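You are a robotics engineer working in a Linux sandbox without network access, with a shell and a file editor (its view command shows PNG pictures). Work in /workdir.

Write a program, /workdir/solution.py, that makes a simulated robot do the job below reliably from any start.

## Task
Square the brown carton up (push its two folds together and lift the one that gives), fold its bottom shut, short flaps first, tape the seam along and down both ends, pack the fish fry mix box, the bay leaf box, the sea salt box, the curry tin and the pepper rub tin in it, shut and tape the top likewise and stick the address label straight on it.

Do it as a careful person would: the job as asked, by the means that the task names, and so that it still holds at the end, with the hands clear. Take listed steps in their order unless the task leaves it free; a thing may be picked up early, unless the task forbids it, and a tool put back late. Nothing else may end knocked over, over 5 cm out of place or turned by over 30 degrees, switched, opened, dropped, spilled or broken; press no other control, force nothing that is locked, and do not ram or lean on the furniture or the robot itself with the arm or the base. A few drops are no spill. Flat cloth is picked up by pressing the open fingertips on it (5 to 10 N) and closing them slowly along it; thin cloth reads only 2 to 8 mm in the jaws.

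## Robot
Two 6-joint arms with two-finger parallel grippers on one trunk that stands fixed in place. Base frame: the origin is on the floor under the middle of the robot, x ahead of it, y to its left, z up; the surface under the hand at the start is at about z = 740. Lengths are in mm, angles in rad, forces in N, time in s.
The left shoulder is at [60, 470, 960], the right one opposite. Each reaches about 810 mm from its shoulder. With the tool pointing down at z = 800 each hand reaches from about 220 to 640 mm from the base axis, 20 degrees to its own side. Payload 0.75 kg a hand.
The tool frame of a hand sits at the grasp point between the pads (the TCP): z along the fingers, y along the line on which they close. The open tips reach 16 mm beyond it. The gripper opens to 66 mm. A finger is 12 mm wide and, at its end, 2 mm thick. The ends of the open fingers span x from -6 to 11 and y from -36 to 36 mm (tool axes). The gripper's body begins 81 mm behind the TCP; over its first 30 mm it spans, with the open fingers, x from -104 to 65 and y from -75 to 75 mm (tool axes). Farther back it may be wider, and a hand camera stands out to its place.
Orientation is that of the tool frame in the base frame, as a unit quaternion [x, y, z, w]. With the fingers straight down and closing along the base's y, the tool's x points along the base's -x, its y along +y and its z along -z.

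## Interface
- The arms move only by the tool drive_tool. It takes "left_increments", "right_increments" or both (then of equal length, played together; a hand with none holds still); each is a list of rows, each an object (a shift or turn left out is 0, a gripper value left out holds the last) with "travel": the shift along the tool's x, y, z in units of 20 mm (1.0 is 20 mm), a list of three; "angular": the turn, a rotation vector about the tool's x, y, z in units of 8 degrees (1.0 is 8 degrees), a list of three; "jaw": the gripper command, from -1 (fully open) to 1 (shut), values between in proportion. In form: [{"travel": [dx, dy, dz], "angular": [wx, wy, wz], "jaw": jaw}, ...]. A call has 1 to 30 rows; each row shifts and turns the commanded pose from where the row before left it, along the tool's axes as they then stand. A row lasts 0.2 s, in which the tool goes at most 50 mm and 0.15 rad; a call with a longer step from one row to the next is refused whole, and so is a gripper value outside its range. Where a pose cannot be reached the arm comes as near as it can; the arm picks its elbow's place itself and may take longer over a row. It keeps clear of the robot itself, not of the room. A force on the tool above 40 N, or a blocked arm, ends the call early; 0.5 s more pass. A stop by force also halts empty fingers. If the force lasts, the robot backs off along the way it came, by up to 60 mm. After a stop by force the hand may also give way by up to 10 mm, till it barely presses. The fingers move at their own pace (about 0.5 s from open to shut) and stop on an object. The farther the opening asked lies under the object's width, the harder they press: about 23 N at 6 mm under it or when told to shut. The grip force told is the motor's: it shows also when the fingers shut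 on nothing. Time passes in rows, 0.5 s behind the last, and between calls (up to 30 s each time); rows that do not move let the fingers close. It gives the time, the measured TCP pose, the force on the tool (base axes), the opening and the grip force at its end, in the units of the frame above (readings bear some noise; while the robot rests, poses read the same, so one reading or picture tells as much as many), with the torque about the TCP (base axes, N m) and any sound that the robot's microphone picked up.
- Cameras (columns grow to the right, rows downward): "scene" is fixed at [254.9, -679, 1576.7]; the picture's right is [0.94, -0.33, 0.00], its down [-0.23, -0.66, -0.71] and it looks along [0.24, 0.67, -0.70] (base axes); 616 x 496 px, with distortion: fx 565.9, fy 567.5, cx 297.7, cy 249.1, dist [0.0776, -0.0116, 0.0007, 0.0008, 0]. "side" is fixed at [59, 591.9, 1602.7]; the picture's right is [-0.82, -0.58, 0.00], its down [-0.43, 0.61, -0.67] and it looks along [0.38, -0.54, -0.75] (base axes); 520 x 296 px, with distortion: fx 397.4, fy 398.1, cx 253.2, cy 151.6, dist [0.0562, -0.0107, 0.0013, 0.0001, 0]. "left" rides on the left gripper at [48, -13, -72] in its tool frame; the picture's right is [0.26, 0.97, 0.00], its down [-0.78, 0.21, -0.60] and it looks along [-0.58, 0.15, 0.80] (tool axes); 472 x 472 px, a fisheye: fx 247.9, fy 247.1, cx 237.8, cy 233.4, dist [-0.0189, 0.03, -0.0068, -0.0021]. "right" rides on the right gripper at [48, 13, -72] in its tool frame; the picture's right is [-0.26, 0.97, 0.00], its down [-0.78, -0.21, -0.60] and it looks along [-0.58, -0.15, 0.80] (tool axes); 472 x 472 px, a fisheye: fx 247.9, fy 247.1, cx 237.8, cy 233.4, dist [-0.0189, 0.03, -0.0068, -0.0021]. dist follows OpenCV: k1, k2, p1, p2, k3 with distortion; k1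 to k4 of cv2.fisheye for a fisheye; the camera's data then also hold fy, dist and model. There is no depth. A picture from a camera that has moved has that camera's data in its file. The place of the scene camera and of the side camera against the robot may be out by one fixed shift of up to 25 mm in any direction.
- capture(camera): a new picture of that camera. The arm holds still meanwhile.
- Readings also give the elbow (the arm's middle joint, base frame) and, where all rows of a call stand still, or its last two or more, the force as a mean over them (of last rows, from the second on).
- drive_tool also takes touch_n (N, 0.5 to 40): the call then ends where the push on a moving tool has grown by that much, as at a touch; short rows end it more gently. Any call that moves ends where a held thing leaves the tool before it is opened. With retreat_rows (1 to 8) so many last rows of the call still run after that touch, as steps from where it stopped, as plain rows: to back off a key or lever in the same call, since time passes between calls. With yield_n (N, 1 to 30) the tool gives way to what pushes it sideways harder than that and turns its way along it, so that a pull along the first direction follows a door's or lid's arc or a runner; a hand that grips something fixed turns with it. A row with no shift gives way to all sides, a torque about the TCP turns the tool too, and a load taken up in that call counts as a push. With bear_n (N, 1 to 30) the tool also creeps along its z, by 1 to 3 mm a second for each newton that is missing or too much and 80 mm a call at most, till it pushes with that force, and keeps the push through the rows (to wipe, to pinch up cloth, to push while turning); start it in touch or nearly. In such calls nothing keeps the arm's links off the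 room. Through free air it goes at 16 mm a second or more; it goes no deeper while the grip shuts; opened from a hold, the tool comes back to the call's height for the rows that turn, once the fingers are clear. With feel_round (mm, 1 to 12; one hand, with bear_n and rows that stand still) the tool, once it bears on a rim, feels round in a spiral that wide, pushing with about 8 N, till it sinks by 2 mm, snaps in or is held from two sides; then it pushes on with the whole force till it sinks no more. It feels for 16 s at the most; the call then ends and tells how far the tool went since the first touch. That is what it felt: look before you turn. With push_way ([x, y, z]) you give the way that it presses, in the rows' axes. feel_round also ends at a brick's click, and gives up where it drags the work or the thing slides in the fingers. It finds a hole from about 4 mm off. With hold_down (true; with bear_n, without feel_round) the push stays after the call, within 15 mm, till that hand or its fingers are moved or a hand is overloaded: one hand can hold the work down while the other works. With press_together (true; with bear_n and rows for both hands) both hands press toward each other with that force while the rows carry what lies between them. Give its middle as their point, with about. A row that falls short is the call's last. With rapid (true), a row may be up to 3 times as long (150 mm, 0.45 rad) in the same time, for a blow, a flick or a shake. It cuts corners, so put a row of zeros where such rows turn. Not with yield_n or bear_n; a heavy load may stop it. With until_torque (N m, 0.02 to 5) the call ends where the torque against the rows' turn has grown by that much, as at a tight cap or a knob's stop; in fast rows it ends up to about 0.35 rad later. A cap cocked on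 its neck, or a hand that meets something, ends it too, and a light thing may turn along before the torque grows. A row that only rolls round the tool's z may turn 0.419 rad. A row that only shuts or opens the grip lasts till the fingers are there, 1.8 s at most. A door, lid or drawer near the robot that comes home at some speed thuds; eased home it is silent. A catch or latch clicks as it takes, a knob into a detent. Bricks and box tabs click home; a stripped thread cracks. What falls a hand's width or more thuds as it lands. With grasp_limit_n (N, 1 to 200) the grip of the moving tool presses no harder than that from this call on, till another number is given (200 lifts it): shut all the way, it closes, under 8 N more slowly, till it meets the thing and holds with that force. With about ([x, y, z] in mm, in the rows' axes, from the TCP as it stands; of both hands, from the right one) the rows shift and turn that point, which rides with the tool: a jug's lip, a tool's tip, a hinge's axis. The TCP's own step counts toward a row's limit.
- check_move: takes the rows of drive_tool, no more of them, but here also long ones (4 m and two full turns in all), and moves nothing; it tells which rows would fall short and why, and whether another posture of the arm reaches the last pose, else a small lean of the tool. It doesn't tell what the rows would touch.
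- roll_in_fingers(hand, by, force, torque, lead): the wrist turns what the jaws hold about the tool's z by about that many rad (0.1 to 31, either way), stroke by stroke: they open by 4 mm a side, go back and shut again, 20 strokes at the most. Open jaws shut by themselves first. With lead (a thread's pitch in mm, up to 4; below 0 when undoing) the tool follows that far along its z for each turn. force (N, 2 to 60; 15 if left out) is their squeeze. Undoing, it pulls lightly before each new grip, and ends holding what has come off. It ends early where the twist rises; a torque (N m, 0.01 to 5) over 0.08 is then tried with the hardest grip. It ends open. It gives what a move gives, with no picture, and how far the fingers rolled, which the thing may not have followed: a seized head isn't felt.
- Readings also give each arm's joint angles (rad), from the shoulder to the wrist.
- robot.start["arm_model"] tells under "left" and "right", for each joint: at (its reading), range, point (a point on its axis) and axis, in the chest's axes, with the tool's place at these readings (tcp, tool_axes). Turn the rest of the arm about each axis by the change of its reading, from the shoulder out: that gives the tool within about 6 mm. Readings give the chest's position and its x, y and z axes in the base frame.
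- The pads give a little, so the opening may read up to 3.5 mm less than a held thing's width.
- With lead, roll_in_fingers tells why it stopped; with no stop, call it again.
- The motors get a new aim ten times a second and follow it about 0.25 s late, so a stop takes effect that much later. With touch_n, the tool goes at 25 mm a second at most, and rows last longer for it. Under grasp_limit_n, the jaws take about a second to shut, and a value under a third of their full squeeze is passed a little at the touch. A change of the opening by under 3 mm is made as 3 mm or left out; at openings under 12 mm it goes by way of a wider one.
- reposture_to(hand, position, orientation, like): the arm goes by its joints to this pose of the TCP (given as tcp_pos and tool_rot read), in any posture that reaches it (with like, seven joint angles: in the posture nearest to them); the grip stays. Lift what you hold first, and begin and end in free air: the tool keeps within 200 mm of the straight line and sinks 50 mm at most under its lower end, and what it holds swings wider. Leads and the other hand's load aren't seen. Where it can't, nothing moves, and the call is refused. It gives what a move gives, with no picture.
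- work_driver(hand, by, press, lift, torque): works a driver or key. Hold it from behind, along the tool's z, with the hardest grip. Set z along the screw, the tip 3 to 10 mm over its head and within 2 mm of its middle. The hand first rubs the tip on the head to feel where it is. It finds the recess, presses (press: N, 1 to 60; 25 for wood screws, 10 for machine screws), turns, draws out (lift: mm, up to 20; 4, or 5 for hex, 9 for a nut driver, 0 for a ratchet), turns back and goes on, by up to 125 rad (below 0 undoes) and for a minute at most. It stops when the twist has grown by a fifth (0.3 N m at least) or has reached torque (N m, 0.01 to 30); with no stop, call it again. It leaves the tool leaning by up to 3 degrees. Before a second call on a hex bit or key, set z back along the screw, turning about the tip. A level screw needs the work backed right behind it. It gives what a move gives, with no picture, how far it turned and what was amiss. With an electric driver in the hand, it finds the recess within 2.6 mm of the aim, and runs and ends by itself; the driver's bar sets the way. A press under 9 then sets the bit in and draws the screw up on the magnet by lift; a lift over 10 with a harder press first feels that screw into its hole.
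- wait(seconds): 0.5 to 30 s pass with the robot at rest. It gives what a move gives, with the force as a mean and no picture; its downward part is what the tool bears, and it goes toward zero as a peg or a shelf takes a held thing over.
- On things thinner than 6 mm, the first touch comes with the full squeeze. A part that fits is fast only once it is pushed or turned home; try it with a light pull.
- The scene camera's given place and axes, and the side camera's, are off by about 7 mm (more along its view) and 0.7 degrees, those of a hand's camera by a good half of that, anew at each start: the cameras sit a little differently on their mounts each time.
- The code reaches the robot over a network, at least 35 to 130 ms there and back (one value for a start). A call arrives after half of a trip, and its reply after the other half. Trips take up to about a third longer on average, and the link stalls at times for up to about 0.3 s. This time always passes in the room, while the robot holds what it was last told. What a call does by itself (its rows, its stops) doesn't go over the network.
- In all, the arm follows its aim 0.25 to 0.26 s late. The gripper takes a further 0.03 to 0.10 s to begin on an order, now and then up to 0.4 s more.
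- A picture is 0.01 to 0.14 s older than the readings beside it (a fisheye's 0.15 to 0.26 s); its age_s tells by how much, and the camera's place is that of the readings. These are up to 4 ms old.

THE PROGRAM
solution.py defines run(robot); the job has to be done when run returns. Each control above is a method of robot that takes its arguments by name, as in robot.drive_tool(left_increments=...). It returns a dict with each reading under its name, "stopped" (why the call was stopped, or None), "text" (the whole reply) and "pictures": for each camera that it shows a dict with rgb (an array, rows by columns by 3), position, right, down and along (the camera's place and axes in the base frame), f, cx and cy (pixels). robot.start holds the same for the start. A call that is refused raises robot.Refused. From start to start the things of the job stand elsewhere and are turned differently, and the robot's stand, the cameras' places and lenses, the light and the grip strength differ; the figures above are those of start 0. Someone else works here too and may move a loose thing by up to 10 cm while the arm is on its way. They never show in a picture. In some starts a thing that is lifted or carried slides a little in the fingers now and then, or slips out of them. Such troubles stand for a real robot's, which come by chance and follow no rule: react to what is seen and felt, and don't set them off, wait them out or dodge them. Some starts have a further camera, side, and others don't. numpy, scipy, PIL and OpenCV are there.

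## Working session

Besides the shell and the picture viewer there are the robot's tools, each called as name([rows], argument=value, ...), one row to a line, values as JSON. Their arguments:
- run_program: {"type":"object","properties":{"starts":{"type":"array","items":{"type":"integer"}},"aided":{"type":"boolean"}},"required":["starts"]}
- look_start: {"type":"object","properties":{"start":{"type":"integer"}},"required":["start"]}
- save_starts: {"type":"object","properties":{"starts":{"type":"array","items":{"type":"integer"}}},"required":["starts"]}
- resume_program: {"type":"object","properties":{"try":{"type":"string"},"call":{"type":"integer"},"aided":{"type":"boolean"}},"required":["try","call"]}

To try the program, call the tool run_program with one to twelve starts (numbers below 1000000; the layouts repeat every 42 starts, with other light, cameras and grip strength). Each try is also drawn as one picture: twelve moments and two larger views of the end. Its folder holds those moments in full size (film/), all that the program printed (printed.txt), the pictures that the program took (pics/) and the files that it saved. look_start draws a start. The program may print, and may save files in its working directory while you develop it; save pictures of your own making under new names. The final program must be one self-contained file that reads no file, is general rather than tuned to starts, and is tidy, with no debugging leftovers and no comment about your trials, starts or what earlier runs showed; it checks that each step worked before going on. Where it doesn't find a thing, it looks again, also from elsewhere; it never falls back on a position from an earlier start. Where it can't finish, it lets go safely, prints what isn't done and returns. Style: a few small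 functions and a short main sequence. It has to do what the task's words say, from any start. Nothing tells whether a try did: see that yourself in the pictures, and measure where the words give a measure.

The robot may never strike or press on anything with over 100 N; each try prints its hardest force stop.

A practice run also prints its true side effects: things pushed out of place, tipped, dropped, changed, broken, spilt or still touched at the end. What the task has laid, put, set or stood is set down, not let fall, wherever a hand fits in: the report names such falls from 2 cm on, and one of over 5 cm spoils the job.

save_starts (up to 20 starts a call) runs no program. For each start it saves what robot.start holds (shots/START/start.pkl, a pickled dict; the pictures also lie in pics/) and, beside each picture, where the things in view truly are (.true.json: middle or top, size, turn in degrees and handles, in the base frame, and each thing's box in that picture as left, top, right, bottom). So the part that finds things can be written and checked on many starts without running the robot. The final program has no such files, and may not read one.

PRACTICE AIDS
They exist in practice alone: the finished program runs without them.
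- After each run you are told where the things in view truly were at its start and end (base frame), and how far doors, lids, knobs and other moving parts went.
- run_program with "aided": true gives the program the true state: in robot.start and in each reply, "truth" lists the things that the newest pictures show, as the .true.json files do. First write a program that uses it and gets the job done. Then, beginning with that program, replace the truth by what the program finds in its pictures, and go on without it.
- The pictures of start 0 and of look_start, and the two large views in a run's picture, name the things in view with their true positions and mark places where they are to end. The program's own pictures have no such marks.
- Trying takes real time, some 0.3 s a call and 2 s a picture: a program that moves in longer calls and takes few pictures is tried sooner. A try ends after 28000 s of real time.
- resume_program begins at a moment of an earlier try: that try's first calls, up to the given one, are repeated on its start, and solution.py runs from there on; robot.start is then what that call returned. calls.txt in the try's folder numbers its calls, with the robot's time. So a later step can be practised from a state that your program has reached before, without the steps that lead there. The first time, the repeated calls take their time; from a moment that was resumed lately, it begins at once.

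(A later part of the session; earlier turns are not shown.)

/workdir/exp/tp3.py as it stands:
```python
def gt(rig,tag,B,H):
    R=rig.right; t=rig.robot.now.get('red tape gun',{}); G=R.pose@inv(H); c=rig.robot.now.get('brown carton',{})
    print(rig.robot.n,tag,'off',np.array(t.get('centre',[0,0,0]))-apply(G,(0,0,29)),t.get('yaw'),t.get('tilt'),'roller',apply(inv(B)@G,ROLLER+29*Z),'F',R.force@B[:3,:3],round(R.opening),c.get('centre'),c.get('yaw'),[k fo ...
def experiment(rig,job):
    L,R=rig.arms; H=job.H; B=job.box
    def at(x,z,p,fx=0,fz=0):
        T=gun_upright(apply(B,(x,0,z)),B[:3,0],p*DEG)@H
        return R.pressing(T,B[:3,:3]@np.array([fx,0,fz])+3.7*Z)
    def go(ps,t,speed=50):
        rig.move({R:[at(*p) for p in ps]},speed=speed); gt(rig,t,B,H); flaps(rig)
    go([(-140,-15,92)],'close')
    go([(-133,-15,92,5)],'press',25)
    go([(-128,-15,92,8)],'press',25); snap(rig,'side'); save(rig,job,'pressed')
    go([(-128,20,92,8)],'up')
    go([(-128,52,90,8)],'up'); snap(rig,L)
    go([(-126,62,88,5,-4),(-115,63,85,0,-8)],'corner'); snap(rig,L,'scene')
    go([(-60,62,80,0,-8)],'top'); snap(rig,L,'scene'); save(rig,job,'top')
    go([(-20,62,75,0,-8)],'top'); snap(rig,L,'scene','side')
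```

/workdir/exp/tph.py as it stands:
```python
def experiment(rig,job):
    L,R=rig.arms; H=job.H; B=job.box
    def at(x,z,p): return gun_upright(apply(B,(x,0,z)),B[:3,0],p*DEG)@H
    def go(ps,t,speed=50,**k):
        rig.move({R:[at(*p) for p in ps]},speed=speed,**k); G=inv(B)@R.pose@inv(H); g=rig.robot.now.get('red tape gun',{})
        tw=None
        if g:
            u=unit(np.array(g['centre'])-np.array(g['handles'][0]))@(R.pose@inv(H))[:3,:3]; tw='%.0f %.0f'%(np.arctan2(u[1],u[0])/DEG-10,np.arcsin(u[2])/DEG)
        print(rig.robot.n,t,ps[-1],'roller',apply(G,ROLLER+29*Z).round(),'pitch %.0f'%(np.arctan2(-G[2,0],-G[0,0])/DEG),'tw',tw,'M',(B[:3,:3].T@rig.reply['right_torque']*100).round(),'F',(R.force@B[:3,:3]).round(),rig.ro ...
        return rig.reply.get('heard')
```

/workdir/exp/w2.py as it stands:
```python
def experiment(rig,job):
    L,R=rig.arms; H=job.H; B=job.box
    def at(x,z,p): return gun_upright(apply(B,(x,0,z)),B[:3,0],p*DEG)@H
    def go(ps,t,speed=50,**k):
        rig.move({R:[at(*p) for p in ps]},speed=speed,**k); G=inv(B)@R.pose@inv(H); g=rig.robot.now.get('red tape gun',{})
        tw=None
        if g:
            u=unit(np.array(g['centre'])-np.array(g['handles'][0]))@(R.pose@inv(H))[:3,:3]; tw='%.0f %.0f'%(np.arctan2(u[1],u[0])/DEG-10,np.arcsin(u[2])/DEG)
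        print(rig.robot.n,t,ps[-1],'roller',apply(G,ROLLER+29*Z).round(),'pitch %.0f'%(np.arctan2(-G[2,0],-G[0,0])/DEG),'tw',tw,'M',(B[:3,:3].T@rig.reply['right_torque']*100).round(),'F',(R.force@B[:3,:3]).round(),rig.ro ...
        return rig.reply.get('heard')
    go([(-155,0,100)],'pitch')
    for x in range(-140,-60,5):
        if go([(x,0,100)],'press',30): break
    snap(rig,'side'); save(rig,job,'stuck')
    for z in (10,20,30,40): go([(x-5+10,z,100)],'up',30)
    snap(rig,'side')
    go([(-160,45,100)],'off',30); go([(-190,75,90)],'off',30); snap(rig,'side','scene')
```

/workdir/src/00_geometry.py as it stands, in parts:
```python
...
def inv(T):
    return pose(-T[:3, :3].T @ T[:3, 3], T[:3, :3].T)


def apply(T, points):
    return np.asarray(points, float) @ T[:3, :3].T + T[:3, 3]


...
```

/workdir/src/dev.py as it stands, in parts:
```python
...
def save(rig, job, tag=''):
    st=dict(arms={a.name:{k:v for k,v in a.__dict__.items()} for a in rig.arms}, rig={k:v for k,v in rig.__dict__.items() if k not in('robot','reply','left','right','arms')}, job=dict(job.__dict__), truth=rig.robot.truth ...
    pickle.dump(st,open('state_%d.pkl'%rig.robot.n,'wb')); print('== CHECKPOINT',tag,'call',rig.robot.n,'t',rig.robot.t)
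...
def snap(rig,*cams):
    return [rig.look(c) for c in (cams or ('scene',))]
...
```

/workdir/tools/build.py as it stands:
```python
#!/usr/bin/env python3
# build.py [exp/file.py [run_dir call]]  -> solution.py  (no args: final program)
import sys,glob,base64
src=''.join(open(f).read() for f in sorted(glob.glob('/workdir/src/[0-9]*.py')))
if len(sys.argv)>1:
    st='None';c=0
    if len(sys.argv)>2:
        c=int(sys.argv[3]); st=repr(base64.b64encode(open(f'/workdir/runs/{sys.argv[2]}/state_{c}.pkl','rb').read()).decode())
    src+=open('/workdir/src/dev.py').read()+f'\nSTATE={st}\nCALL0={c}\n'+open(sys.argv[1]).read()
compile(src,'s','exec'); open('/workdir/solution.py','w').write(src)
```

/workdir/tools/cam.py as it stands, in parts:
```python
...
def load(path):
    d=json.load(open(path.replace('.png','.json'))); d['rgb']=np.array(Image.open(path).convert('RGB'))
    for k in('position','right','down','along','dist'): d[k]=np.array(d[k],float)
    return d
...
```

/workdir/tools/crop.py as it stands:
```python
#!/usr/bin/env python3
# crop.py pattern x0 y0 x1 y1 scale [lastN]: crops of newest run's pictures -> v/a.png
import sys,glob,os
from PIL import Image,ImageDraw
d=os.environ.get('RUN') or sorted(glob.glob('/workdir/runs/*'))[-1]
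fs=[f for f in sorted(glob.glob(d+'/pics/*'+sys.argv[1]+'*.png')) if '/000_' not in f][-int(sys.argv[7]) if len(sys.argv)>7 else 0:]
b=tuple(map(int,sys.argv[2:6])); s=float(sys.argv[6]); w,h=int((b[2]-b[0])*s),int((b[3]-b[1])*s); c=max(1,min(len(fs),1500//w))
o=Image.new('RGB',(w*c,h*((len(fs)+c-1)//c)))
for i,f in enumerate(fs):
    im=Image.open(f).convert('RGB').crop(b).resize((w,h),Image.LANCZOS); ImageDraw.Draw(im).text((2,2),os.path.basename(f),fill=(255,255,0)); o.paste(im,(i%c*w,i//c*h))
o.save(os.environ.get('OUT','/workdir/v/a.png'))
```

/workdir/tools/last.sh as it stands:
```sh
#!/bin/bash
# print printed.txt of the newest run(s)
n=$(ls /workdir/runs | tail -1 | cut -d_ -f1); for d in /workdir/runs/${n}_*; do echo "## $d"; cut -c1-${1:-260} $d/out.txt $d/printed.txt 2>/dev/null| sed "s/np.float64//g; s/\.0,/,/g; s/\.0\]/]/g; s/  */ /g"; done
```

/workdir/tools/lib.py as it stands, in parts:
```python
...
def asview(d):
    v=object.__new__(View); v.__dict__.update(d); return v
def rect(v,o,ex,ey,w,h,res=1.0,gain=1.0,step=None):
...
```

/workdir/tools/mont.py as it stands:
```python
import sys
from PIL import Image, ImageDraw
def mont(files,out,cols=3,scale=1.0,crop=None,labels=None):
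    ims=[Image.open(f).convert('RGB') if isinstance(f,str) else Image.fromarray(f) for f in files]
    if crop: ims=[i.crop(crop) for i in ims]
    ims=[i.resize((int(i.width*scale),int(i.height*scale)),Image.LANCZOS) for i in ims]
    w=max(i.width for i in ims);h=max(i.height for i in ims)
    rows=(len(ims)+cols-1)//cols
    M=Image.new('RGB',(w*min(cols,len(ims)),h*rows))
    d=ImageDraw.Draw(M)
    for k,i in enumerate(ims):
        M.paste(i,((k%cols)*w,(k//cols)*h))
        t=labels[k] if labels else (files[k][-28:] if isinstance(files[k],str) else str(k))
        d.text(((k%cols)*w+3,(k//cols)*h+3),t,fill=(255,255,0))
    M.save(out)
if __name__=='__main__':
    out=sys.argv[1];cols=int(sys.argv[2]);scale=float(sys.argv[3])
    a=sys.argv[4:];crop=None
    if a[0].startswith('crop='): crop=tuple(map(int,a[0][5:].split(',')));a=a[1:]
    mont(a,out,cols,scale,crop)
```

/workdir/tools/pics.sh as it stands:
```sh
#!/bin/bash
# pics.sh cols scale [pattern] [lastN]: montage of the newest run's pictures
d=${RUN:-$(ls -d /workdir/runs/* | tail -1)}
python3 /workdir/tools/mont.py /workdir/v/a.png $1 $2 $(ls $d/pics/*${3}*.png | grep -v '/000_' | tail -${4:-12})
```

resume_program(try="062_start27", call=108, aided=true)

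```text
start 27: the program ran to its end; ended at 214 s after 27 calls; force stops 0; side effects: parcel back bottom is still touched; parcel front bottom is still touched; parcel gun is still touched; picture: runs/063_start27/film.png
truly, at the start (base frame, mm): brown carton middle [395.0, -45.0, 742.0], turned -90.0 degrees; fish fry mix box middle [375.0, 275.0, 772.0], turned 135.0 degrees; brown carton inside top [350.0, -45.0, 828.0], turned -90.0 degrees; bay leaf box middle [482.0, 306.0, 767.0], turned 135.0 degrees; sea salt box middle [483.0, 446.0, 769.0], turned 135.0 degrees; curry tin middle [412.0, 383.0, 772.0], turned 132.0 degrees; pepper rub tin middle [554.0, 368.0, 772.0], turned 132.0 degrees; address label middle [639.0, -430.0, 815.0], turned -90.0 degrees; brown carton front bottom flap middle [301.0, -45.0, 742.0], turned to 0.0 degrees (shut 90.0, open 0.0); brown carton left bottom flap middle [305.0, -10.0, 749.0], turned to 0.0 degrees (shut 90.0, open 0.0); brown carton left wall middle [395.0, -10.0, 749.0], turned to 2.0 degrees (shut 90.0, open 0.0); brown carton back bottom flap middle [301.0, -215.0, 752.0], turned to 0.0 degrees (shut 90.0, open 0.0); brown carton back wall middle [395.0, -215.0, 752.0], turned to 178.0 degrees (shut 90.0, open 0.0); seasoning board middle [445.0, 339.0, 746.0], turned 132.0 degrees; brown carton left top flap middle [485.0, -10.0, 749.0], turned to 0.0 degrees (shut 90.0, open 0.0); brown carton front top flap middle [489.0, -45.0, 742.0], turned to 0.0 degrees (shut 90.0, open 0.0)
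truly, at the end (base frame, mm): brown carton middle [369.0, -209.0, 876.0], turned -37.0 degrees; fish fry mix box middle [375.0, 275.0, 772.0], turned 135.0 degrees; brown carton inside top [422.0, -140.0, 921.0], turned -37.0 degrees; bay leaf box middle [482.0, 306.0, 767.0], turned 135.0 degrees; sea salt box middle [483.0, 446.0, 769.0], turned 135.0 degrees; curry tin middle [412.0, 383.0, 772.0], turned 132.0 degrees; pepper rub tin middle [554.0, 368.0, 772.0], turned 132.0 degrees; address label middle [639.0, -430.0, 815.0], turned -90.0 degrees; brown carton left bottom flap middle [361.0, -95.0, 923.0], turned to 90.0 degrees (shut 90.0, open 0.0); brown carton left wall middle [327.0, -68.0, 876.0], turned to 88.1 degrees (shut 90.0, open 0.0); red tape gun middle [626.0, -284.0, 1081.0], turned 42.0 degrees; brown carton front bottom flap middle [395.0, -175.0, 927.0], turned to 90.3 degrees (shut 90.0, open 0.0); brown carton back bottom flap middle [452.0, -109.0, 927.0], turned to 90.3 degrees (shut 90.0, open 0.0); brown carton back wall middle [479.0, -74.0, 876.0], turned to 91.9 degrees (shut 90.0, open 0.0); brown carton left top flap middle [327.0, -68.0, 786.0], turned to 0.0 degrees (shut 90.0, open 0.0); brown carton right bottom flap middle [487.0, -188.0, 923.0], turned to 90.0 degrees (shut 90.0, open 0.0)
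truly, parts that move: brown carton front bottom flap turns from 90 (shut) to 0 (open) degrees: 0 at the start, 0 to 90.3 on the way, 90.3 at the end; brown carton left bottom flap turns from 90 (shut) to 0 (open) degrees: 0 at the start, 0 to 90 on the way, 90 at the end; brown carton left wall turns from 90 (shut) to 0 (open) degrees: 2 at the start, 2 to 90.3 on the way, 88.1 at the end; brown carton back bottom flap turns from 90 (shut) to 0 (open) degrees: 0 at the start, 0 to 90.3 on the way, 90.3 at the end; brown carton back wall turns from 90 (shut) to 0 (open) degrees: 178 at the start, 89.7 to 178 on the way, 91.9 at the end; brown carton left top flap turns from 90 (shut) to 0 (open) degrees: 0 at the start, 0 to 0 on the way, 0 at the end; brown carton front top flap turns from 90 (shut) to 0 (open) degrees: 0 at the start, -3.2 to 0.7 on the way, -0.6 at the end; brown carton right wall turns from 90 (shut) to 0 (open) degrees: 90.3 at the start, 88.2 to 90.3 on the way, 88.2 at the end
```

```bash
cd /workdir && tools/last.sh 200; tools/pics.sh 2 1.2
```

```text
## /workdir/runs/063_start27
109 pitch (-155, 0, 100) roller [-162. -1. -2.] pitch 99 tw -1 1 M [-0. -8. 12.] F [ 3. 4. -8.] [369, -209, 876] 21.9 0.79
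110 press (-140, 0, 100) roller [-151. -4. -3.] pitch 99 tw -0 1 M [14. -5. -3.] F [-10. -12. -2.] [369, -209, 876] 21.9 0.83
111 press (-135, 0, 100) roller [-146. -5. -3.] pitch 99 tw -1 1 M [11. -6. 6.] F [-10. -11. -2.] [369, -209, 876] 21.9 0.82
112 press (-130, 0, 100) roller [-141. -4. -2.] pitch 98 tw -0 0 M [ 7. -4. 8.] F [-11. -12. -1.] [369, -209, 876] 21.9 0.81
113 press (-125, 0, 100) roller [-139. -5. -2.] pitch 98 tw -1 1 M [-2. -3. 13.] F [-11. -11. -3.] [369, -209, 876] 21.9 0.8
114 press (-120, 0, 100) roller [-138. -3. -2.] pitch 98 tw -0 1 M [-3. 11. 5.] F [-11. -11. -2.] [369, -209, 876] 21.9 0.79
115 press (-115, 0, 100) roller [-138. -2. -1.] pitch 98 tw -0 0 M [-5. 22. 4.] F [-12. -10. -2.] [369, -209, 876] 21.9 0.78
116 press (-110, 0, 100) roller [-136. -1. -1.] pitch 97 tw 0 1 M [-2. 32. 0.] F [-13. -11. -2.] [369, -209, 876] 21.9 0.77
117 press (-105, 0, 100) roller [-135. -1. -1.] pitch 97 tw 1 -0 M [-7. 43. 9.] F [-13. -10. -3.] [369, -209, 876] 21.9 0.76
118 press (-100, 0, 100) roller [-132. -1. -2.] pitch 97 tw 1 0 M [-1. 57. 5.] F [-14. -10. -3.] [369, -209, 876] 22.1 0.75
119 press (-95, 0, 100) roller [-129. -0. -1.] pitch 96 tw 3 0 M [-2. 60. 11.] F [-13. -10. -3.] [369, -209, 876] 22.3 0.74
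120 press (-90, 0, 100) roller [-125. -0. -2.] pitch 96 tw 4 -1 M [-6. 63. 13.] F [-15. -10. -4.] [369, -209, 876] 22.5 0.73
121 press (-85, 0, 100) roller [-121. 1. -1.] pitch 96 tw 5 -1 M [-4. 68. 21.] F [-13. -9. -2.] [369, -209, 876] 22.8 0.72
122 press (-80, 0, 100) roller [-117. 1. -2.] pitch 96 tw 6 -0 M [-3. 70. 11.] F [-12. -10. -4.] [369, -209, 876] 23.2 0.71
123 press (-75, 0, 100) roller [-116. 1. -2.] pitch 96 tw 6 -1 M [-15. 93. 9.] F [-14. -10. -3.] [369, -209, 876] 23.2 0.7
124 press (-70, 0, 100) roller [-115. 2. -2.] pitch 96 tw 6 -0 M [-17. 100. 1.] F [-15. -10. -4.] [369, -209, 876] 23.5 0.7
125 press (-65, 0, 100) roller [-111. 2. -1.] pitch 95 tw 7 -0 M [-16. 98. 7.] F [-14. -9. -4.] [369, -209, 876] 23.9 0.69
== CHECKPOINT stuck call 126 t 203.2
127 up (-60, 10, 100) roller [-106. 3. 5.] pitch 95 tw 9 0 M [-36. 119. -2.] F [-11. -5. -6.] [369, -209, 876] 24.6 0.7
128 up (-60, 20, 100) roller [-104. 6. 11.] pitch 96 tw 10 0 M [-28. 119. 2.] F [ -7. -0. -11.] [369, -209, 876] 24.8 0.72
129 up (-60, 30, 100) roller [-103. 7. 19.] pitch 96 tw 11 0 M [-18. 115. 5.] F [ -7. -0. -10.] [369, -209, 876] 25.1 0.75
130 up (-60, 40, 100) roller [-103. 6. 30.] pitch 96 tw 11 0 M [-21. 114. 3.] F [ -7. -0. -11.] [369, -209, 876] 25.1 0.77
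 [132] heard: rip
132 off (-160, 45, 100) roller [-168. -4. 52.] pitch 97 tw 1 -4 M [ 2. 14. -8.] F [ 10. 12. -10.] [369, -209, 876] 21.6 0.62
133 off (-190, 75, 90) roller [-197. -2. 67.] pitch 89 tw 1 -4 M [ 6. -13. 13.] F [-2. -1. -9.] [369, -209, 876] 21.6 0.56
== CHECKPOINT end call 135 t 213.6
```

```bash
cd /workdir && ls runs/063_start27/pics; python3 tools/crop.py side 230 90 430 250 4 3
```

```text
135_scene.json
135_scene.png
154_side.json
154_side.png
159_side.json
159_side.png
163_side.json
163_side.png
164_scene.json
164_scene.png
```

View /workdir/v/a.png

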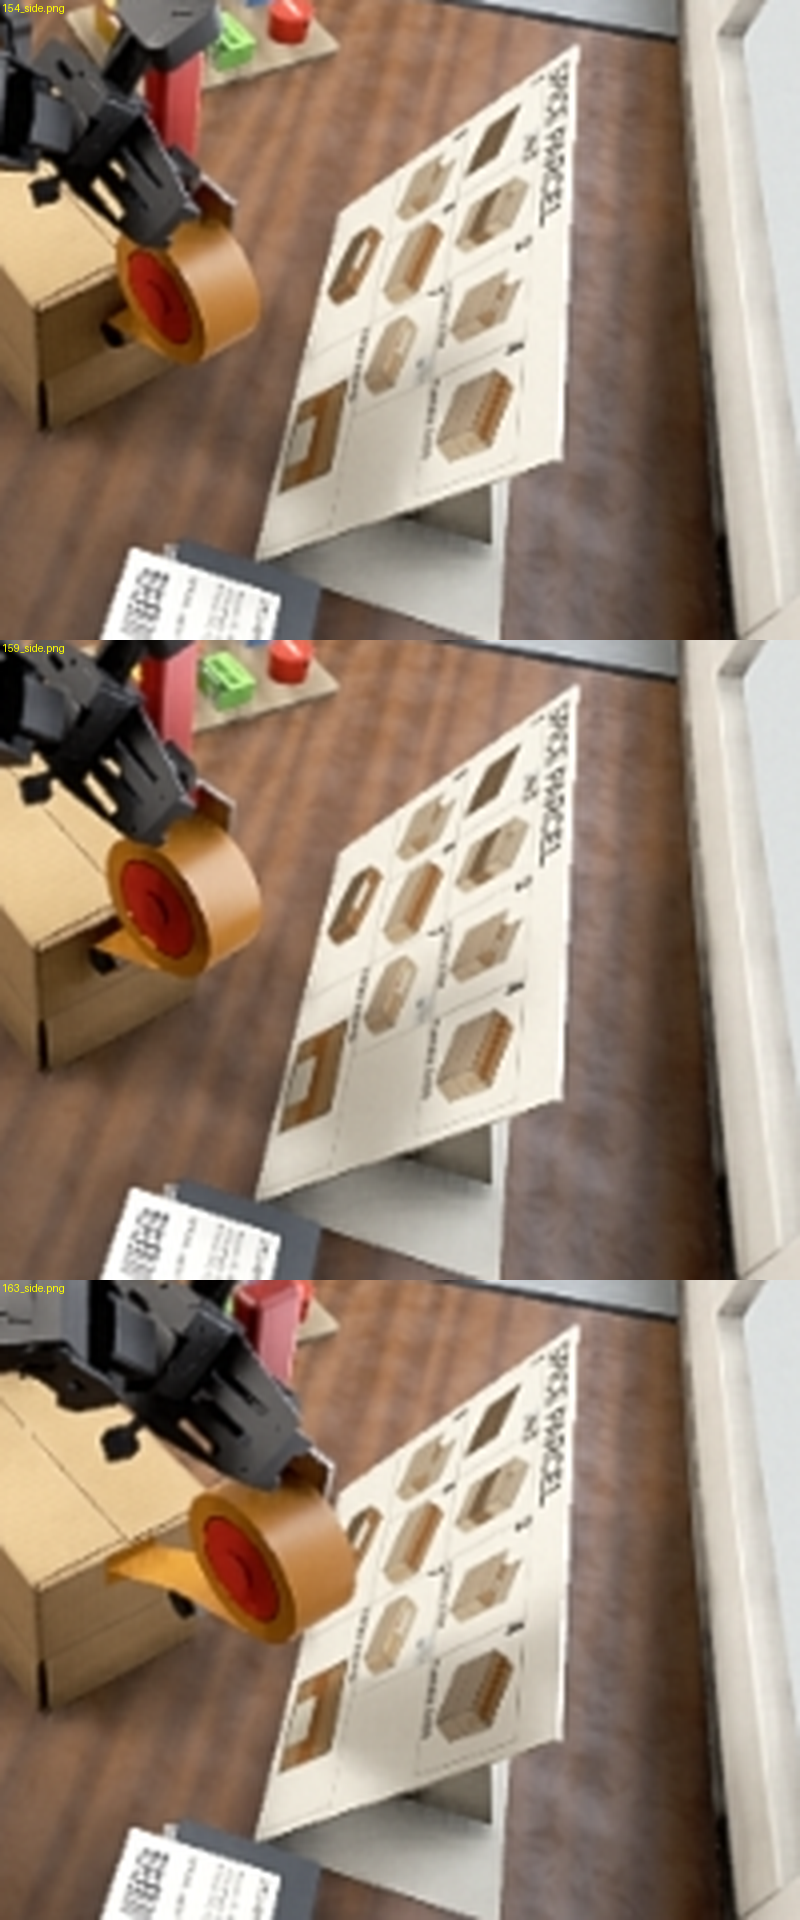

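```bash
cd /workdir && ls runs/02[2-7]*/pics runs/00[1-9]*/pics | grep -v json | tr '\n' ' ' | cut -c1-3000; cat exp/gun1.py; cat runs/053_start27/out.txt | cut -c1-170; cat exp/tp3.py | tail -8
```

```text
runs/004_start0/pics: 000_left.png 000_right.png 000_scene.png 000_side.png 007_right.png 009_right.png 012_right.png 014_right.png 016_right.png 018_right.png 021_right.png 023_scene.png 024_side.png  runs/005_start27/pics: 000_left.png 000_right.png 000_scene.png 000_side.png 003_left.png 004_right.png 008_left.png 009_right.png 012_left.png 013_right.png 017_left.png 018_right.png 022_left.png 023_right.png 027_left.png 028_right.png 032_left.png 033_right.png 036_left.png 037_right.png 041_left.png 042_right.png 046_left.png 047_right.png 051_left.png 052_right.png 055_left.png 056_right.png 060_left.png 061_right.png 065_left.png 066_right.png 069_left.png 070_right.png 074_left.png 075_right.png 079_left.png 080_right.png 084_left.png 085_right.png 089_left.png 090_right.png 093_left.png 094_right.png 098_left.png 099_right.png 102_left.png 103_right.png 107_left.png 108_right.png 111_left.png 112_right.png 116_left.png 117_right.png 121_left.png 122_right.png 126_left.png 127_right.png 130_left.png 131_right.png 135_left.png 136_right.png 140_left.png 141_right.png 144_left.png 145_right.png 149_left.png 150_right.png 153_left.png 154_right.png 158_left.png 159_right.png 162_left.png 163_right.png 167_left.png 168_right.png 171_left.png 172_right.png 176_left.png 177_right.png 180_left.png 181_right.png 185_left.png 186_right.png  runs/005_start32/pics: 000_left.png 000_right.png 000_scene.png 000_side.png 003_left.png 004_right.png 008_left.png 009_right.png 012_left.png 013_right.png 017_left.png 018_right.png 022_left.png 023_right.png 027_left.png 028_right.png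 032_left.png 033_right.png 036_left.png 037_right.png 041_left.png 042_right.png 046_left.png 047_right.png 051_left.png 052_right.png 055_left.png 056_right.png 060_left.png 061_right.png 065_left.png 066_right.png 069_left.png 070_right.png 074_left.png 075_right.png 079_left.png 080_right.png 084_left.png 085_right.png 088_left.png 089_right.png 093_left.png 094_right.png 097_left.png 098_right.png 102_left.png 103_right.png 107_left.png 108_right.png 111_left.png 112_right.png 116_left.png 117_right.png 121_left.png 122_right.png 126_left.png 127_right.png 130_left.png 131_right.png 135_left.png 136_right.png 140_left.png 141_right.png 144_left.png 145_right.png 149_left.png 150_right.png 153_left.png 154_right.png 158_left.png 159_right.png 162_left.png 163_right.png 167_left.png 168_right.png 171_left.png 172_right.png 176_left.png 177_right.png 180_left.png 181_right.png 185_left.png 186_right.png  runs/006_start27/pics: 000_left.png 000_right.png 000_scene.png 000_side.png 003_left.png 005_right.png 008_left.png 009_right.png 013_left.png 014_right.png 019_left.png 020_right.png 025_left.png 026_right.png 030_left.png 031_right.png 035_right.png 038_left.png 040_right.png 043_left.png 044_right.png 045_scene.png 046_side.png 054_left.png 055_right.png 069_scene.png 070_right.png 074_scene.png 075_right.png  runs/007_start27/pics: 047_side.png 054_left.png 055_right.png 0
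def experiment(rig,job):
    L,R=rig.arms
    G=true_place(rig,'red tape gun')
    V=[]
    rig.swing({L:tool(np.array([400,300,1000.]),-Z,Y)})
    for eye,tg,roll in(((130,-40,190),(125,-35,55),90),((40,-10,230),(40,-10,55),90),((140,-170,120),(125,-35,30),0),((190,60,140),(125,-35,30),0)):
        e,t=apply(G,eye),apply(G,tg)
        best=None
        for r in range(0,360,15):
            al=unit(t-e+[1e-3,0,0]); T=gaze(e,t+[1e-2,0,0],r*DEG)
            low=min(apply(T,p)[2] for p in((0,36,16),(0,-36,16),(-100,0,-90),(0,78,-80),(0,-78,-80)))
            s=R.slack(T)
            if s>0.1 and (best is None or low>best[0]): best=(low,T)
        if best is None or best[0]<805: print('skip',eye,best and best[0]); continue
        rig.move({R:shift(z=max(0,950-R.goal[2,3]))@R.goal}); rig.swing({R:shift(z=60)@best[1]}); rig.move({R:best[1]}); rig.note(rig.robot.wait(seconds=0.5))
        V.append(rig.look(R).__dict__)
    pickle.dump((V,G),open('gun.pkl','wb'))
105 close off [6.  0.2 0.5] 156.0 90 roller [-140.1    1.9  -27.3] F [-10.4  -8.7  -9.6] 22 [385.0, -135.0, 876.0] -19.0 []
105  C [385.0, -135.0, 876.0] -19.0 90 BBF=90 FBF=90 LBF=90 LW=88 RBF=90
106 press off [ 6.6 -0.7  0.9] 87.0 91 roller [-129.9   -2.4  -25.1] F [-12.5  -9.3  -9.9] 22 [385.0, -136.0, 876.0] -19.0 []
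106  C [385.0, -136.0, 876.0] -19.0 90 BBF=90 FBF=90 LBF=90 LW=88 RBF=90
107 press off [10.7 -1.6  1.4] -9.0 91 roller [-115.8   -7.5  -24.9] F [-11.8  -7.7  -9.4] 23 [385.0, -136.0, 876.0] -19.0 []
107  C [385.0, -136.0, 876.0] -19.0 90 BBF=90 FBF=90 LBF=90 LW=88 RBF=90
== CHECKPOINT pressed call 108 t 177.6
109 up off [11.7 -2.1  1.4] -13.0 90 roller [-113.4   -7.     4.1] F [ -4.5  -0.2 -10.2] 23 [385.0, -136.0, 876.0] -19.0 []
109  C [385.0, -136.0, 876.0] -19.0 90 BBF=90 FBF=90 LBF=90 LW=88 RBF=90
110 up off [11.6 -1.8  2.5] -12.0 91 roller [-112.7   -7.4   37.4] F [ -4.1  -0.  -11.2] 23 [385.0, -136.0, 876.0] -19.0 []
110  C [385.0, -136.0, 876.0] -19.0 90 BBF=90 FBF=90 LBF=90 LW=88 RBF=90
112 corner off [11.3 -1.3  2.1] -32.0 88 roller [-114.4    7.7   21.6] F [-10.9 -10.   -7.6] 23 [385.0, -136.0, 876.0] -19.0 []
112  C [385.0, -136.0, 876.0] -19.0 90 BBF=90 FBF=90 LBF=90 LW=88 RBF=90
  [115] heard: rip
115 top off [18.4 -2.2  5.8] -19.0 92 roller [-84.7  19.5  24.4] F [-12.8  -7.8  -8.6] 25 [385.0, -136.0, 876.0] -19.0 []
115  C [385.0, -136.0, 876.0] -19.0 90 BBF=90 FBF=90 LBF=90 LW=88 RBF=90
== CHECKPOINT top call 117 t 184.7
  [118] heard: rip
118 top off [23.6 -3.7 12.6] -18.0 97 roller [-57.   23.4  26.8] F [-16.7  -7.2 -10. ] 29 [384.0, -136.0, 877.0] -19.0 []
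118  C [384.0, -136.0, 877.0] -19.0 90 BBF=90 FBF=90 LBF=90 LW=88 RBF=90
== CHECKPOINT end call 121 t 186.7
    go([(-140,-15,92)],'close')
    go([(-133,-15,92,5)],'press',25)
    go([(-128,-15,92,8)],'press',25); snap(rig,'side'); save(rig,job,'pressed')
    go([(-128,20,92,8)],'up')
    go([(-128,52,90,8)],'up'); snap(rig,L)
    go([(-126,62,88,5,-4),(-115,63,85,0,-8)],'corner'); snap(rig,L,'scene')
    go([(-60,62,80,0,-8)],'top'); snap(rig,L,'scene'); save(rig,job,'top')
    go([(-20,62,75,0,-8)],'top'); snap(rig,L,'scene','side')
```

```bash
cd /workdir && ls runs/*/gun.pkl; cat > /tmp/a.py <<'EOF'
exec(open('/workdir/tools/lib.py').read())
f=glob.glob('runs/*/gun.pkl')[0]
V,G=pickle.load(open(f,'rb'))
ims=[]
for d in V:
    v=asview(d)
    row=[rect(v,apply(G,(90,-20,z)),G[:3,0],-G[:3,1],200,160,0.33,1.6,10) for z in(4,56)]
    row.append(cv2.resize(v.rgb,(row[0].shape[0],)*2))
    ims.append(np.hstack(row))
Image.fromarray(np.vstack(ims)).save('v/a.png')
print([apply(inv(G),d['T'][:3,3]) for d in V])
EOF
python3 /tmp/a.py
```

```text
runs/022_start27/gun.pkl
[array([140.49, -30.5 , 177.45]), array([ 42.24,   1.63, 218.52]), array([194.59,  49.26, 140.12])]
```

View /workdir/v/a.png

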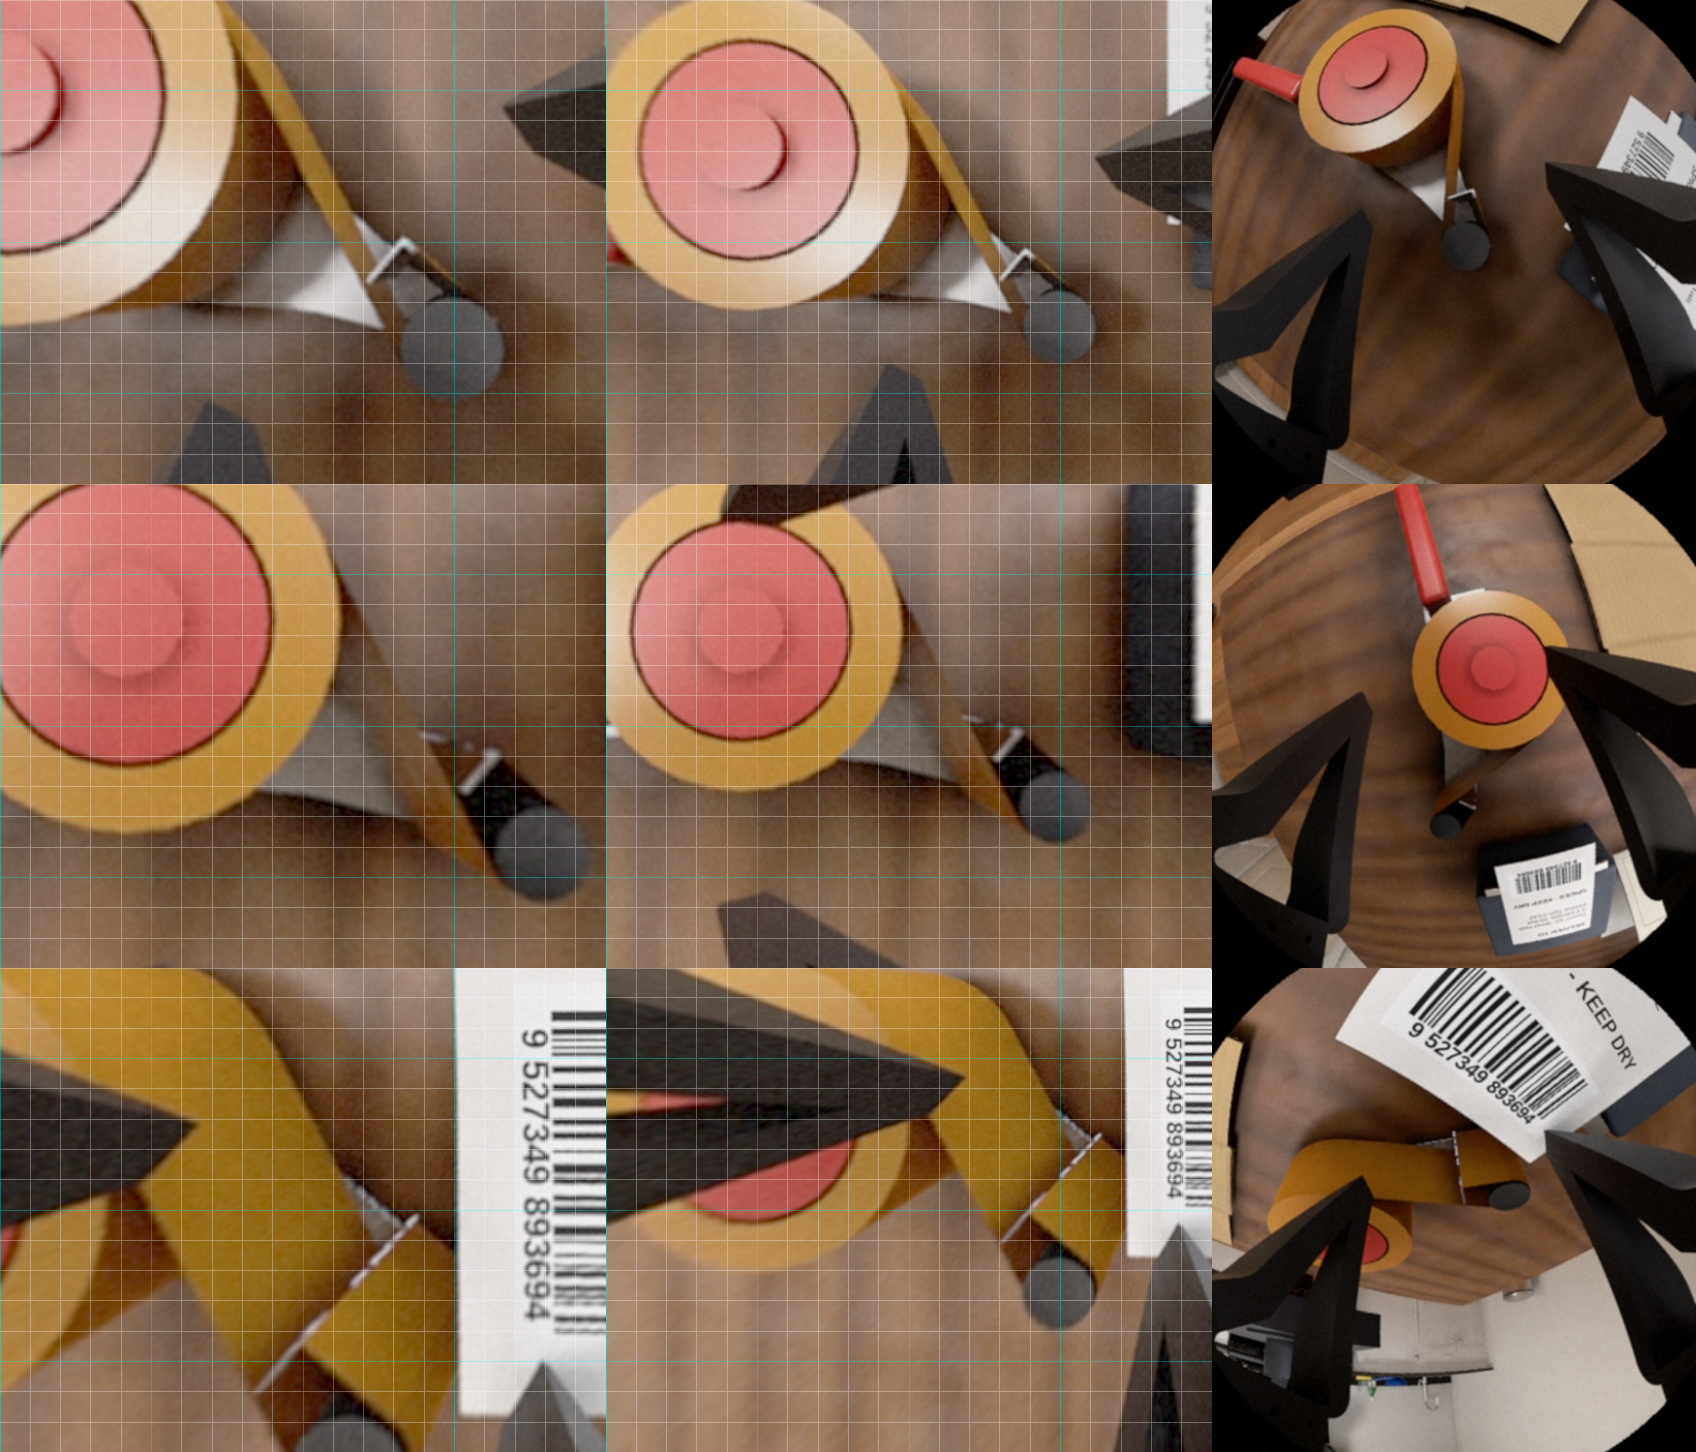

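```bash
cd /workdir && cut -c1-150 runs/059_start27/out.txt | sed 's/  */ /g' | head -24; cut -c1-170 runs/057_start27/out.txt | sed 's/  */ /g'; cut -c1-150 runs/056_start27/out.txt | sed 's/  */ /g'|head -12;  cut -c1-150 runs/055_start27/out.txt | sed 's/  */ /g' | head -22; cut -c1-150 runs/054_start27/out.txt | sed 's/  */ /g' | grep -v ' C \['
```

```text
105 over (-100, 110, 78) roller [-99. 2. 84.9] pitch 80 off [-5.1 -2.2 1.6] M [ 15. -19. -4.] F [-8. -9. -6.] [385.0, -136.0, 876.0] 21.6 0.83
106 down (-100, 84, 78) roller [-99.2 3.2 75.7] pitch 79 off [-4.2 -2.1 2.2] M [ 21. -18. -11.] F [-2. -3. -0.] [385.0, -136.0, 876.0] 21.6 0.8
107 press (-100, 76, 78) roller [-98.9 4. 69.6] pitch 78 off [-4.2 -1.9 2.2] M [ 20. -23. -6.] F [-1. -1. -0.] [385.0, -136.0, 876.0] 21.6 0.79
108 press (-100, 74, 78) roller [-99.2 3.7 67.4] pitch 78 off [-4.9 -1.9 2.4] M [ 23. -20. -1.] F [-2. -0. 0.] [385.0, -136.0, 876.0] 21.6 0.79
109 press (-100, 72, 78) roller [-99.2 3.3 65.2] pitch 78 off [-4.8 -1.6 1.6] M [ 21. -17. -4.] F [-1. -1. 0.] [385.0, -136.0, 876.0] 21.6 0.79
110 press (-100, 70, 78) roller [-99.7 2.9 64.9] pitch 78 off [-4.8 -1.6 1.9] M [ 24. -21. -4.] F [-2. -0. 1.] [385.0, -136.0, 876.0] 21.6 0.79
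111 press (-100, 68, 78) roller [-99.4 2.7 64.9] pitch 78 off [-4.1 -1.7 1.9] M [ 23. -15. -4.] F [-2. -1. 2.] [385.0, -136.0, 876.0] 21.6 0.79
112 press (-100, 66, 78) roller [-99.6 2.4 64.9] pitch 78 off [-3.9 -1.9 1.9] M [ 28. -18. -6.] F [1. 2. 2.] [385.0, -136.0, 876.0] 21.6 0.79
113 press (-100, 64, 78) roller [-99.8 1.7 64.9] pitch 78 off [-4. -1.8 1.9] M [ 27. -24. -5.] F [-1. -0. 4.] [385.0, -136.0, 876.0] 21.6 0.78
 [114] heard: rip
114 press (-100, 62, 78) roller [-99.7 1.3 64.9] pitch 78 off [-4. -1.8 1.8] M [ 29. -23. -3.] F [-3. -1. 4.] [385.0, -136.0, 876.0] 21.6 0.78
115 pull (-96, 62, 78) roller [-99.9 0.7 64.8] pitch 78 off [-4.3 -1. 2. ] M [27. -5. -1.] F [-7. -6. 4.] [385.0, -136.0, 876.0] 21.6 0.78
116 pull (-92, 62, 78) roller [-98. 1.2 64.6] pitch 78 off [-4.6 -1.9 2.1] M [-1. 8. -3.] F [-6. -5. 4.] [385.0, -136.0, 876.0] 21.6 0.77
 [117] heard: rip
117 pull (-88, 62, 78) roller [-94. 1.4 64.5] pitch 78 off [-4.5 -1.3 2.2] M [15. 12. 4.] F [-7. -6. 3.] [385.0, -136.0, 876.0] 21.6 0.76
118 pull (-84, 62, 78) roller [-90.4 1.1 64.4] pitch 78 off [-4.1 -0.8 2.2] M [ 8. 10. 11.] F [-7. -5. 3.] [385.0, -136.0, 876.0] 21.6 0.76
119 pull (-80, 62, 78) roller [-85.7 0.5 64.6] pitch 78 off [-4.4 -0.7 2.1] M [ 7. 8. 13.] F [-7. -5. 4.] [385.0, -136.0, 876.0] 21.6 0.75
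120 pull (-76, 62, 78) roller [-82.3 1. 64.6] pitch 78 off [-4.5 -1.3 2. ] M [10. 13. 12.] F [-8. -5. 4.] [385.0, -136.0, 876.0] 21.6 0.74
121 pull (-72, 62, 78) roller [-78.2 1.1 64.4] pitch 78 off [-4.6 -0.9 2.3] M [ 6. 10. 12.] F [-6. -6. 3.] [385.0, -136.0, 876.0] 21.6 0.73
 [122] heard: rip
122 pull (-68, 62, 78) roller [-74.8 1.2 64.7] pitch 78 off [-4.5 -1.8 2. ] M [ 6. 11. 13.] F [-6. -5. 4.] [385.0, -136.0, 876.0] 21.6 0.73
123 pull (-64, 62, 78) roller [-70.6 0.9 64.4] pitch 78 off [-4.5 -1.1 2.2] M [ 3. 12. 12.] F [-7. -5. 4.] [385.0, -136.0, 876.0] 21.6 0.72
124 pull (-60, 62, 78) roller [-65.9 0.2 64.5] pitch 78 off [-4.6 -1.2 2.2] M [10. 8. 12.] F [-7. -7. 4.] [385.0, -136.0, 876.0] 21.6 0.71
125 pull (-56, 62, 78) roller [-62.6 0.5 64.5] pitch 78 off [-3.9 -0.7 2.2] M [ 7. 10. 11.] F [-7. -5. 2.] [385.0, -136.0, 876.0] 21.6 0.71
132 corner (134, 54, 38) roller [135.4 2.9 49.4] pitch 38 M [ -0. -31. 2.] F [-2. -1. -0.] [385.0, -136.0, 876.0] 21.9
133 corner (135, 45, 30) roller [135.8 2. 40. ] pitch 30 M [ 4. -46. 5.] F [-0. -1. 0.] [385.0, -136.0, 876.0] 21.9
134 press (126, 42, 28) roller [135.2 0.1 36.5] pitch 28 M [ 8. -63. -7.] F [ 3. -0. 0.] [385.0, -136.0, 876.0] 21.9
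135 press (120, 42, 28) roller [134.4 -0.5 37.5] pitch 27 M [ 16. -40. -17.] F [ 4. -2. -1.] [385.0, -136.0, 876.0] 21.9
 [136] heard: rip
136 press (114, 42, 28) roller [133.7 -2.3 37.9] pitch 27 M [ 12. -49. -16.] F [ 7. -2. -1.] [385.0, -136.0, 876.0] 21.9
137 press (108, 42, 28) roller [126.5 -1.8 36.5] pitch 28 M [ 14. -57. -19.] F [ 7. -3. -1.] [385.0, -136.0, 876.0] 22.8
 [138] heard: rip
138 wall (108, 30, 28) roller [126.1 -1.6 26.8] pitch 28 M [ 26. -60. -20.] F [ 5. -3. 2.] [385.0, -136.0, 876.0] 22.8
139 wall (108, 20, 28) roller [126. -1.9 16.7] pitch 28 M [ 26. -68. -9.] F [ 4. -2. 1.] [385.0, -136.0, 876.0] 22.8
140 wall (108, 10, 28) roller [124.9 -2.2 5.6] pitch 28 M [ 26. -65. -7.] F [ 5. -0. 2.] [385.0, -136.0, 876.0] 23.0
== CHECKPOINT wall call 141 t 217.7
142 tilt (112, 16, 34) roller [122.4 2.6 -1.7] pitch 34 M [-17. -56. 1.] F [ 3. -7. -11.] [385.0, -136.0, 876.0] 23.0
143 tilt (112, 16, 40) roller [120.9 5. -2.6] pitch 40 M [-10. -44. -10.] F [ 4. -4. -10.] [385.0, -136.0, 876.0] 23.0
144 tilt (112, 16, 46) roller [123.2 6.4 -4.7] pitch 46 M [ 22. -30. -19.] F [ 3. -1. -8.] [385.0, -136.0, 876.0] 23.0
145 tilt (112, 16, 52) roller [128.3 7.1 -3.1] pitch 52 M [ -8. -49. -14.] F [ 5. 2. -9.] [385.0, -136.0, 876.0] 23.0
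146 tilt (112, 16, 58) roller [132. 4.8 -1.7] pitch 58 M [ 8. -50. -20.] F [ 5. 2. -8.] [385.0, -136.0, 876.0] 23.0
147 tilt (112, 16, 64) roller [135.4 5.7 1.3] pitch 64 M [ 21. -49. -19.] F [ 6. 1. -4.] [385.0, -136.0, 876.0] 23.0
149 away (150, 10, 60) roller [150. 2.7 4.5] pitch 60 M [ 9. -29. 3.] F [-1. -2. 1.] [385.0, -136.0, 876.0] 23.0
151 away (180, 40, 55) roller [179.3 9.8 14.8] pitch 55 M [-13. -32. 7.] F [ -0. 0. -11.] [385.0, -136.0, 876.0] 23.0
== CHECKPOINT end call 152 t 227.6
149 away off [ 0.5 -2.4 2.2] -26.0 86 roller [174.8 8.7 -0.4] F [ 0.9 -4. -10.6] 22 [385.0, -136.0, 876.0] -19.0 []
 [0.25, 0.3, 0.0] [np.float64(0.07)]
151 away off [ 0.2 -2.9 1.7] -27.0 85 roller [183.5 9.6 34.3] F [ -0.4 -0.6 -10.9] 22 [385.0, -136.0, 876.0] -19.0 []
 [0.22, 0.18, 0.01] [np.float64(0.05)]
153 away off [ 0.3 -2.6 1.3] -28.0 85 roller [182.9 9.1 72.8] F [ -0.4 -1. -10.8] 22 [385.0, -136.0, 876.0] -19.0 []
 [0.23, 0.16, -0.04] [np.float64(0.06)]
155 away off [ 0.7 -2.2 1.4] -27.0 86 roller [183.5 6. 112.8] F [ -0.5 -0.8 -10.2] 22 [385.0, -136.0, 876.0] -19.0 []
 [0.26, 0.18, 0.01] [np.float64(0.09)]
== CHECKPOINT end call 157 t 226.4
120 C [386.0, -133.0, 876.0] -19.0 90 BBF=90 FBF=90 LBF=90 LW=88 RBF=90
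0.5152475407733251
 [124] heard: rip, rip
124 top off [ 4. -3.3 3.2] -20.0 90 roller [34. -5. 63.6] F [-3.3 -4.9 5.5] 22 [385.0, -136.0, 876.0] -19.0 []
 [-0.03, -0.4, 0.13] [np.float64(0.5)] 124 C [385.0, -136.0, 876.0] -19.0 90 BBF=90 BTF=3 FBF=90 LBF=90 LW=88 RBF=90
125 C [385.0, -136.0, 876.0] -19.0 90 BBF=90 FBF=90 LBF=90 LW=88 RBF=90
[ 0.2 0. 15.7]
 [128] heard: rip, rip
128 top off [ 3.7 -2.1 6.2] -19.0 90 roller [94. -1.9 59.2] F [-2.6 -6.1 0.8] 22 [385.0, -136.0, 876.0] -19.0 []
 [-0.07, -0.58, 0.16] [np.float64(0.33)] 128 C [385.0, -136.0, 876.0] -19.0 90 BBF=90 FBF=90 LBF=90 LW=88 RBF=90
129 top off [ 3.2 -2. 6.1] -20.0 90 roller [118.3 -0.1 58.5] F [-1.6 -1. 2.4] 22 [385.0, -136.0, 876.0] -19.0 []
 [0.06, -0.15, 0.11] [np.float64(0.25)] 129 C [385.0, -136.0, 876.0] -19.0 90 BBF=90 FBF=90 LBF=90 LW=88 RBF=90
== CHECKPOINT edge call 131 t 206.6
132 corner off [ 1.6 -1.3 2.9] -20.0 89 roller [134.9 1. 49.9] F [-0.1 -1.5 -2.8] 22 [385.0, -136.0, 876.0] -19.0 []
 [0.25, 0.19, 0.06] [np.float64(0.2)] 132 C [385.0, -136.0, 876.0] -19.0 90 BBF=90 FBF=90 LBF=90 LW=88 RBF=90
133 corner off [ 1.3 -1.6 3.2] -21.0 88 roller [137. 3.8 34.4] F [ 0. -1.4 0.2] 22 [385.0, -136.0, 876.0] -19.0 []
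 [-0.13, 0.37, 0.0] [np.float64(0.18)] 133 C [385.0, -136.0, 876.0] -19.0 90 BBF=90 FBF=90 LBF=90 LW=88 RBF=90
134 wall off [ 1.9 -1.9 3.2] -21.0 88 roller [135.4 3. 15.2] F [ 0.7 -2. 0. ] 22 [385.0, -136.0, 876.0] -19.0 []
 [-0.09, 0.58, -0.11] [np.float64(0.18)] 134 C [385.0, -136.0, 876.0] -19.0 90 BBF=90 FBF=90 LBF=90 LW=88 RBF=90
135 wall off [ 1.5 -2.2 3. ] -20.0 88 roller [135.4 2.2 -5.2] F [ 2. -1.8 0.6] 22 [385.0, -136.0, 876.0] -19.0 []
 [-0.07, 0.58, -0.12] [np.float64(0.19)] 135 C [385.0, -136.0, 876.0] -19.0 90 BBF=90 FBF=90 LBF=90 LW=88 RBF=90
== CHECKPOINT wall call 137 t 212.9
105 over off [5.1 0.2 2. ] -25.0 89 roller [-104.6 1.6 84.4] F [-8.6 -9.1 -5.5] 22 [385.0, -136.0, 876.0] -19.0 []
 [-0.12, 0.25, -0.09]
107 down off [4.7 0.7 2.1] -18.0 90 roller [-104.9 3.2 73.8] F [-1. -1.7 0.1] 22 [385.0, -136.0, 876.0] -19.0 []
 [-0.14, 0.24, -0.11]
108 down off [4.5 0.1 2. ] -16.0 90 roller [-104. 2.9 64.8] F [-0.5 -0.6 1.3] 22 [385.0, -136.0, 876.0] -19.0 []
 [-0.16, 0.29, -0.05]
 [109] heard: rip
109 down off [4.2 0.4 1.8] -13.0 91 roller [-105.9 -0.1 64.8] F [-0.9 -1.1 6.8] 22 [385.0, -136.0, 876.0] -19.0 []
 [-0.22, 0.27, -0.01]
110 down off [ 4.3 -1.4 1.9] -11.0 92 roller [-105.7 -2.5 64.7] F [0.4 2.2 9.6] 22 [385.0, -136.0, 876.0] -19.0 []
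 [-0.15, 0.03, 0.01]
== CHECKPOINT pressed call 112 t 181.0
113 pull off [ 4. -2.1 3.3] -13.0 91 roller [-95.3 -2.3 64.2] F [-6.8 -4.7 7.8] 22 [385.0, -136.0, 876.0] -19.0 []
 [-0.11, -0.29, 0.2]
 [114] heard: rip
114 pull off [ 4.5 -2.8 3.7] -16.0 91 roller [-74.7 -0.9 63.8] F [-7. -4.1 7.9] 22 [385.0, -136.0, 876.0] -19.0 []
 [-0.08, -0.28, 0.14]
 [115] heard: rip
115 pull off [ 4.1 -2. 3.8] -17.0 91 roller [-53.7 -1.2 63.8] F [-6.8 -4.9 8.1] 22 [385.0, -136.0, 876.0] -19.0 []
 [-0.1, -0.29, 0.15]
 [116] heard: rip
116 pull off [ 4.2 -2.4 4. ] -17.0 91 roller [-33.5 -1.5 63.6] F [-3.8 -3.4 9.1] 22 [385.0, -136.0, 876.0] -19.0 []
 [-0.27, -0.19, 0.06]
== CHECKPOINT pulled call 119 t 186.2
120 up off [ 4. -1.9 3.2] -37.0 87 roller [-23.2 6.1 73.2] F [ -0.8 0.2 -10.1] 22 [385.0, -136.0, 876.0] -19.0 []
 [0.2, 0.04, 0.0]
== CHECKPOINT end call 123 t 188.5
```

```bash
cd /workdir && cat exp/tph.py > exp/w2.py; cat >> exp/w2.py <<'EOF'
    go([(-160,10,130)],'pitch',100)
    for x in range(-140,-70,4):
        if go([(x,10,130)],'press',30): break
    snap(rig,'side'); save(rig,job,'stuck')
    for z in (20,30,40,50): go([(x,z,130)],'up',30)
    snap(rig,'side')
    go([(-160,50,130)],'off',30); go([(-190,75,110)],'off',30); snap(rig,'side','scene')
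EOF
python3 tools/build.py exp/w2.py 062_start27 108
```

```text
(no output)
```

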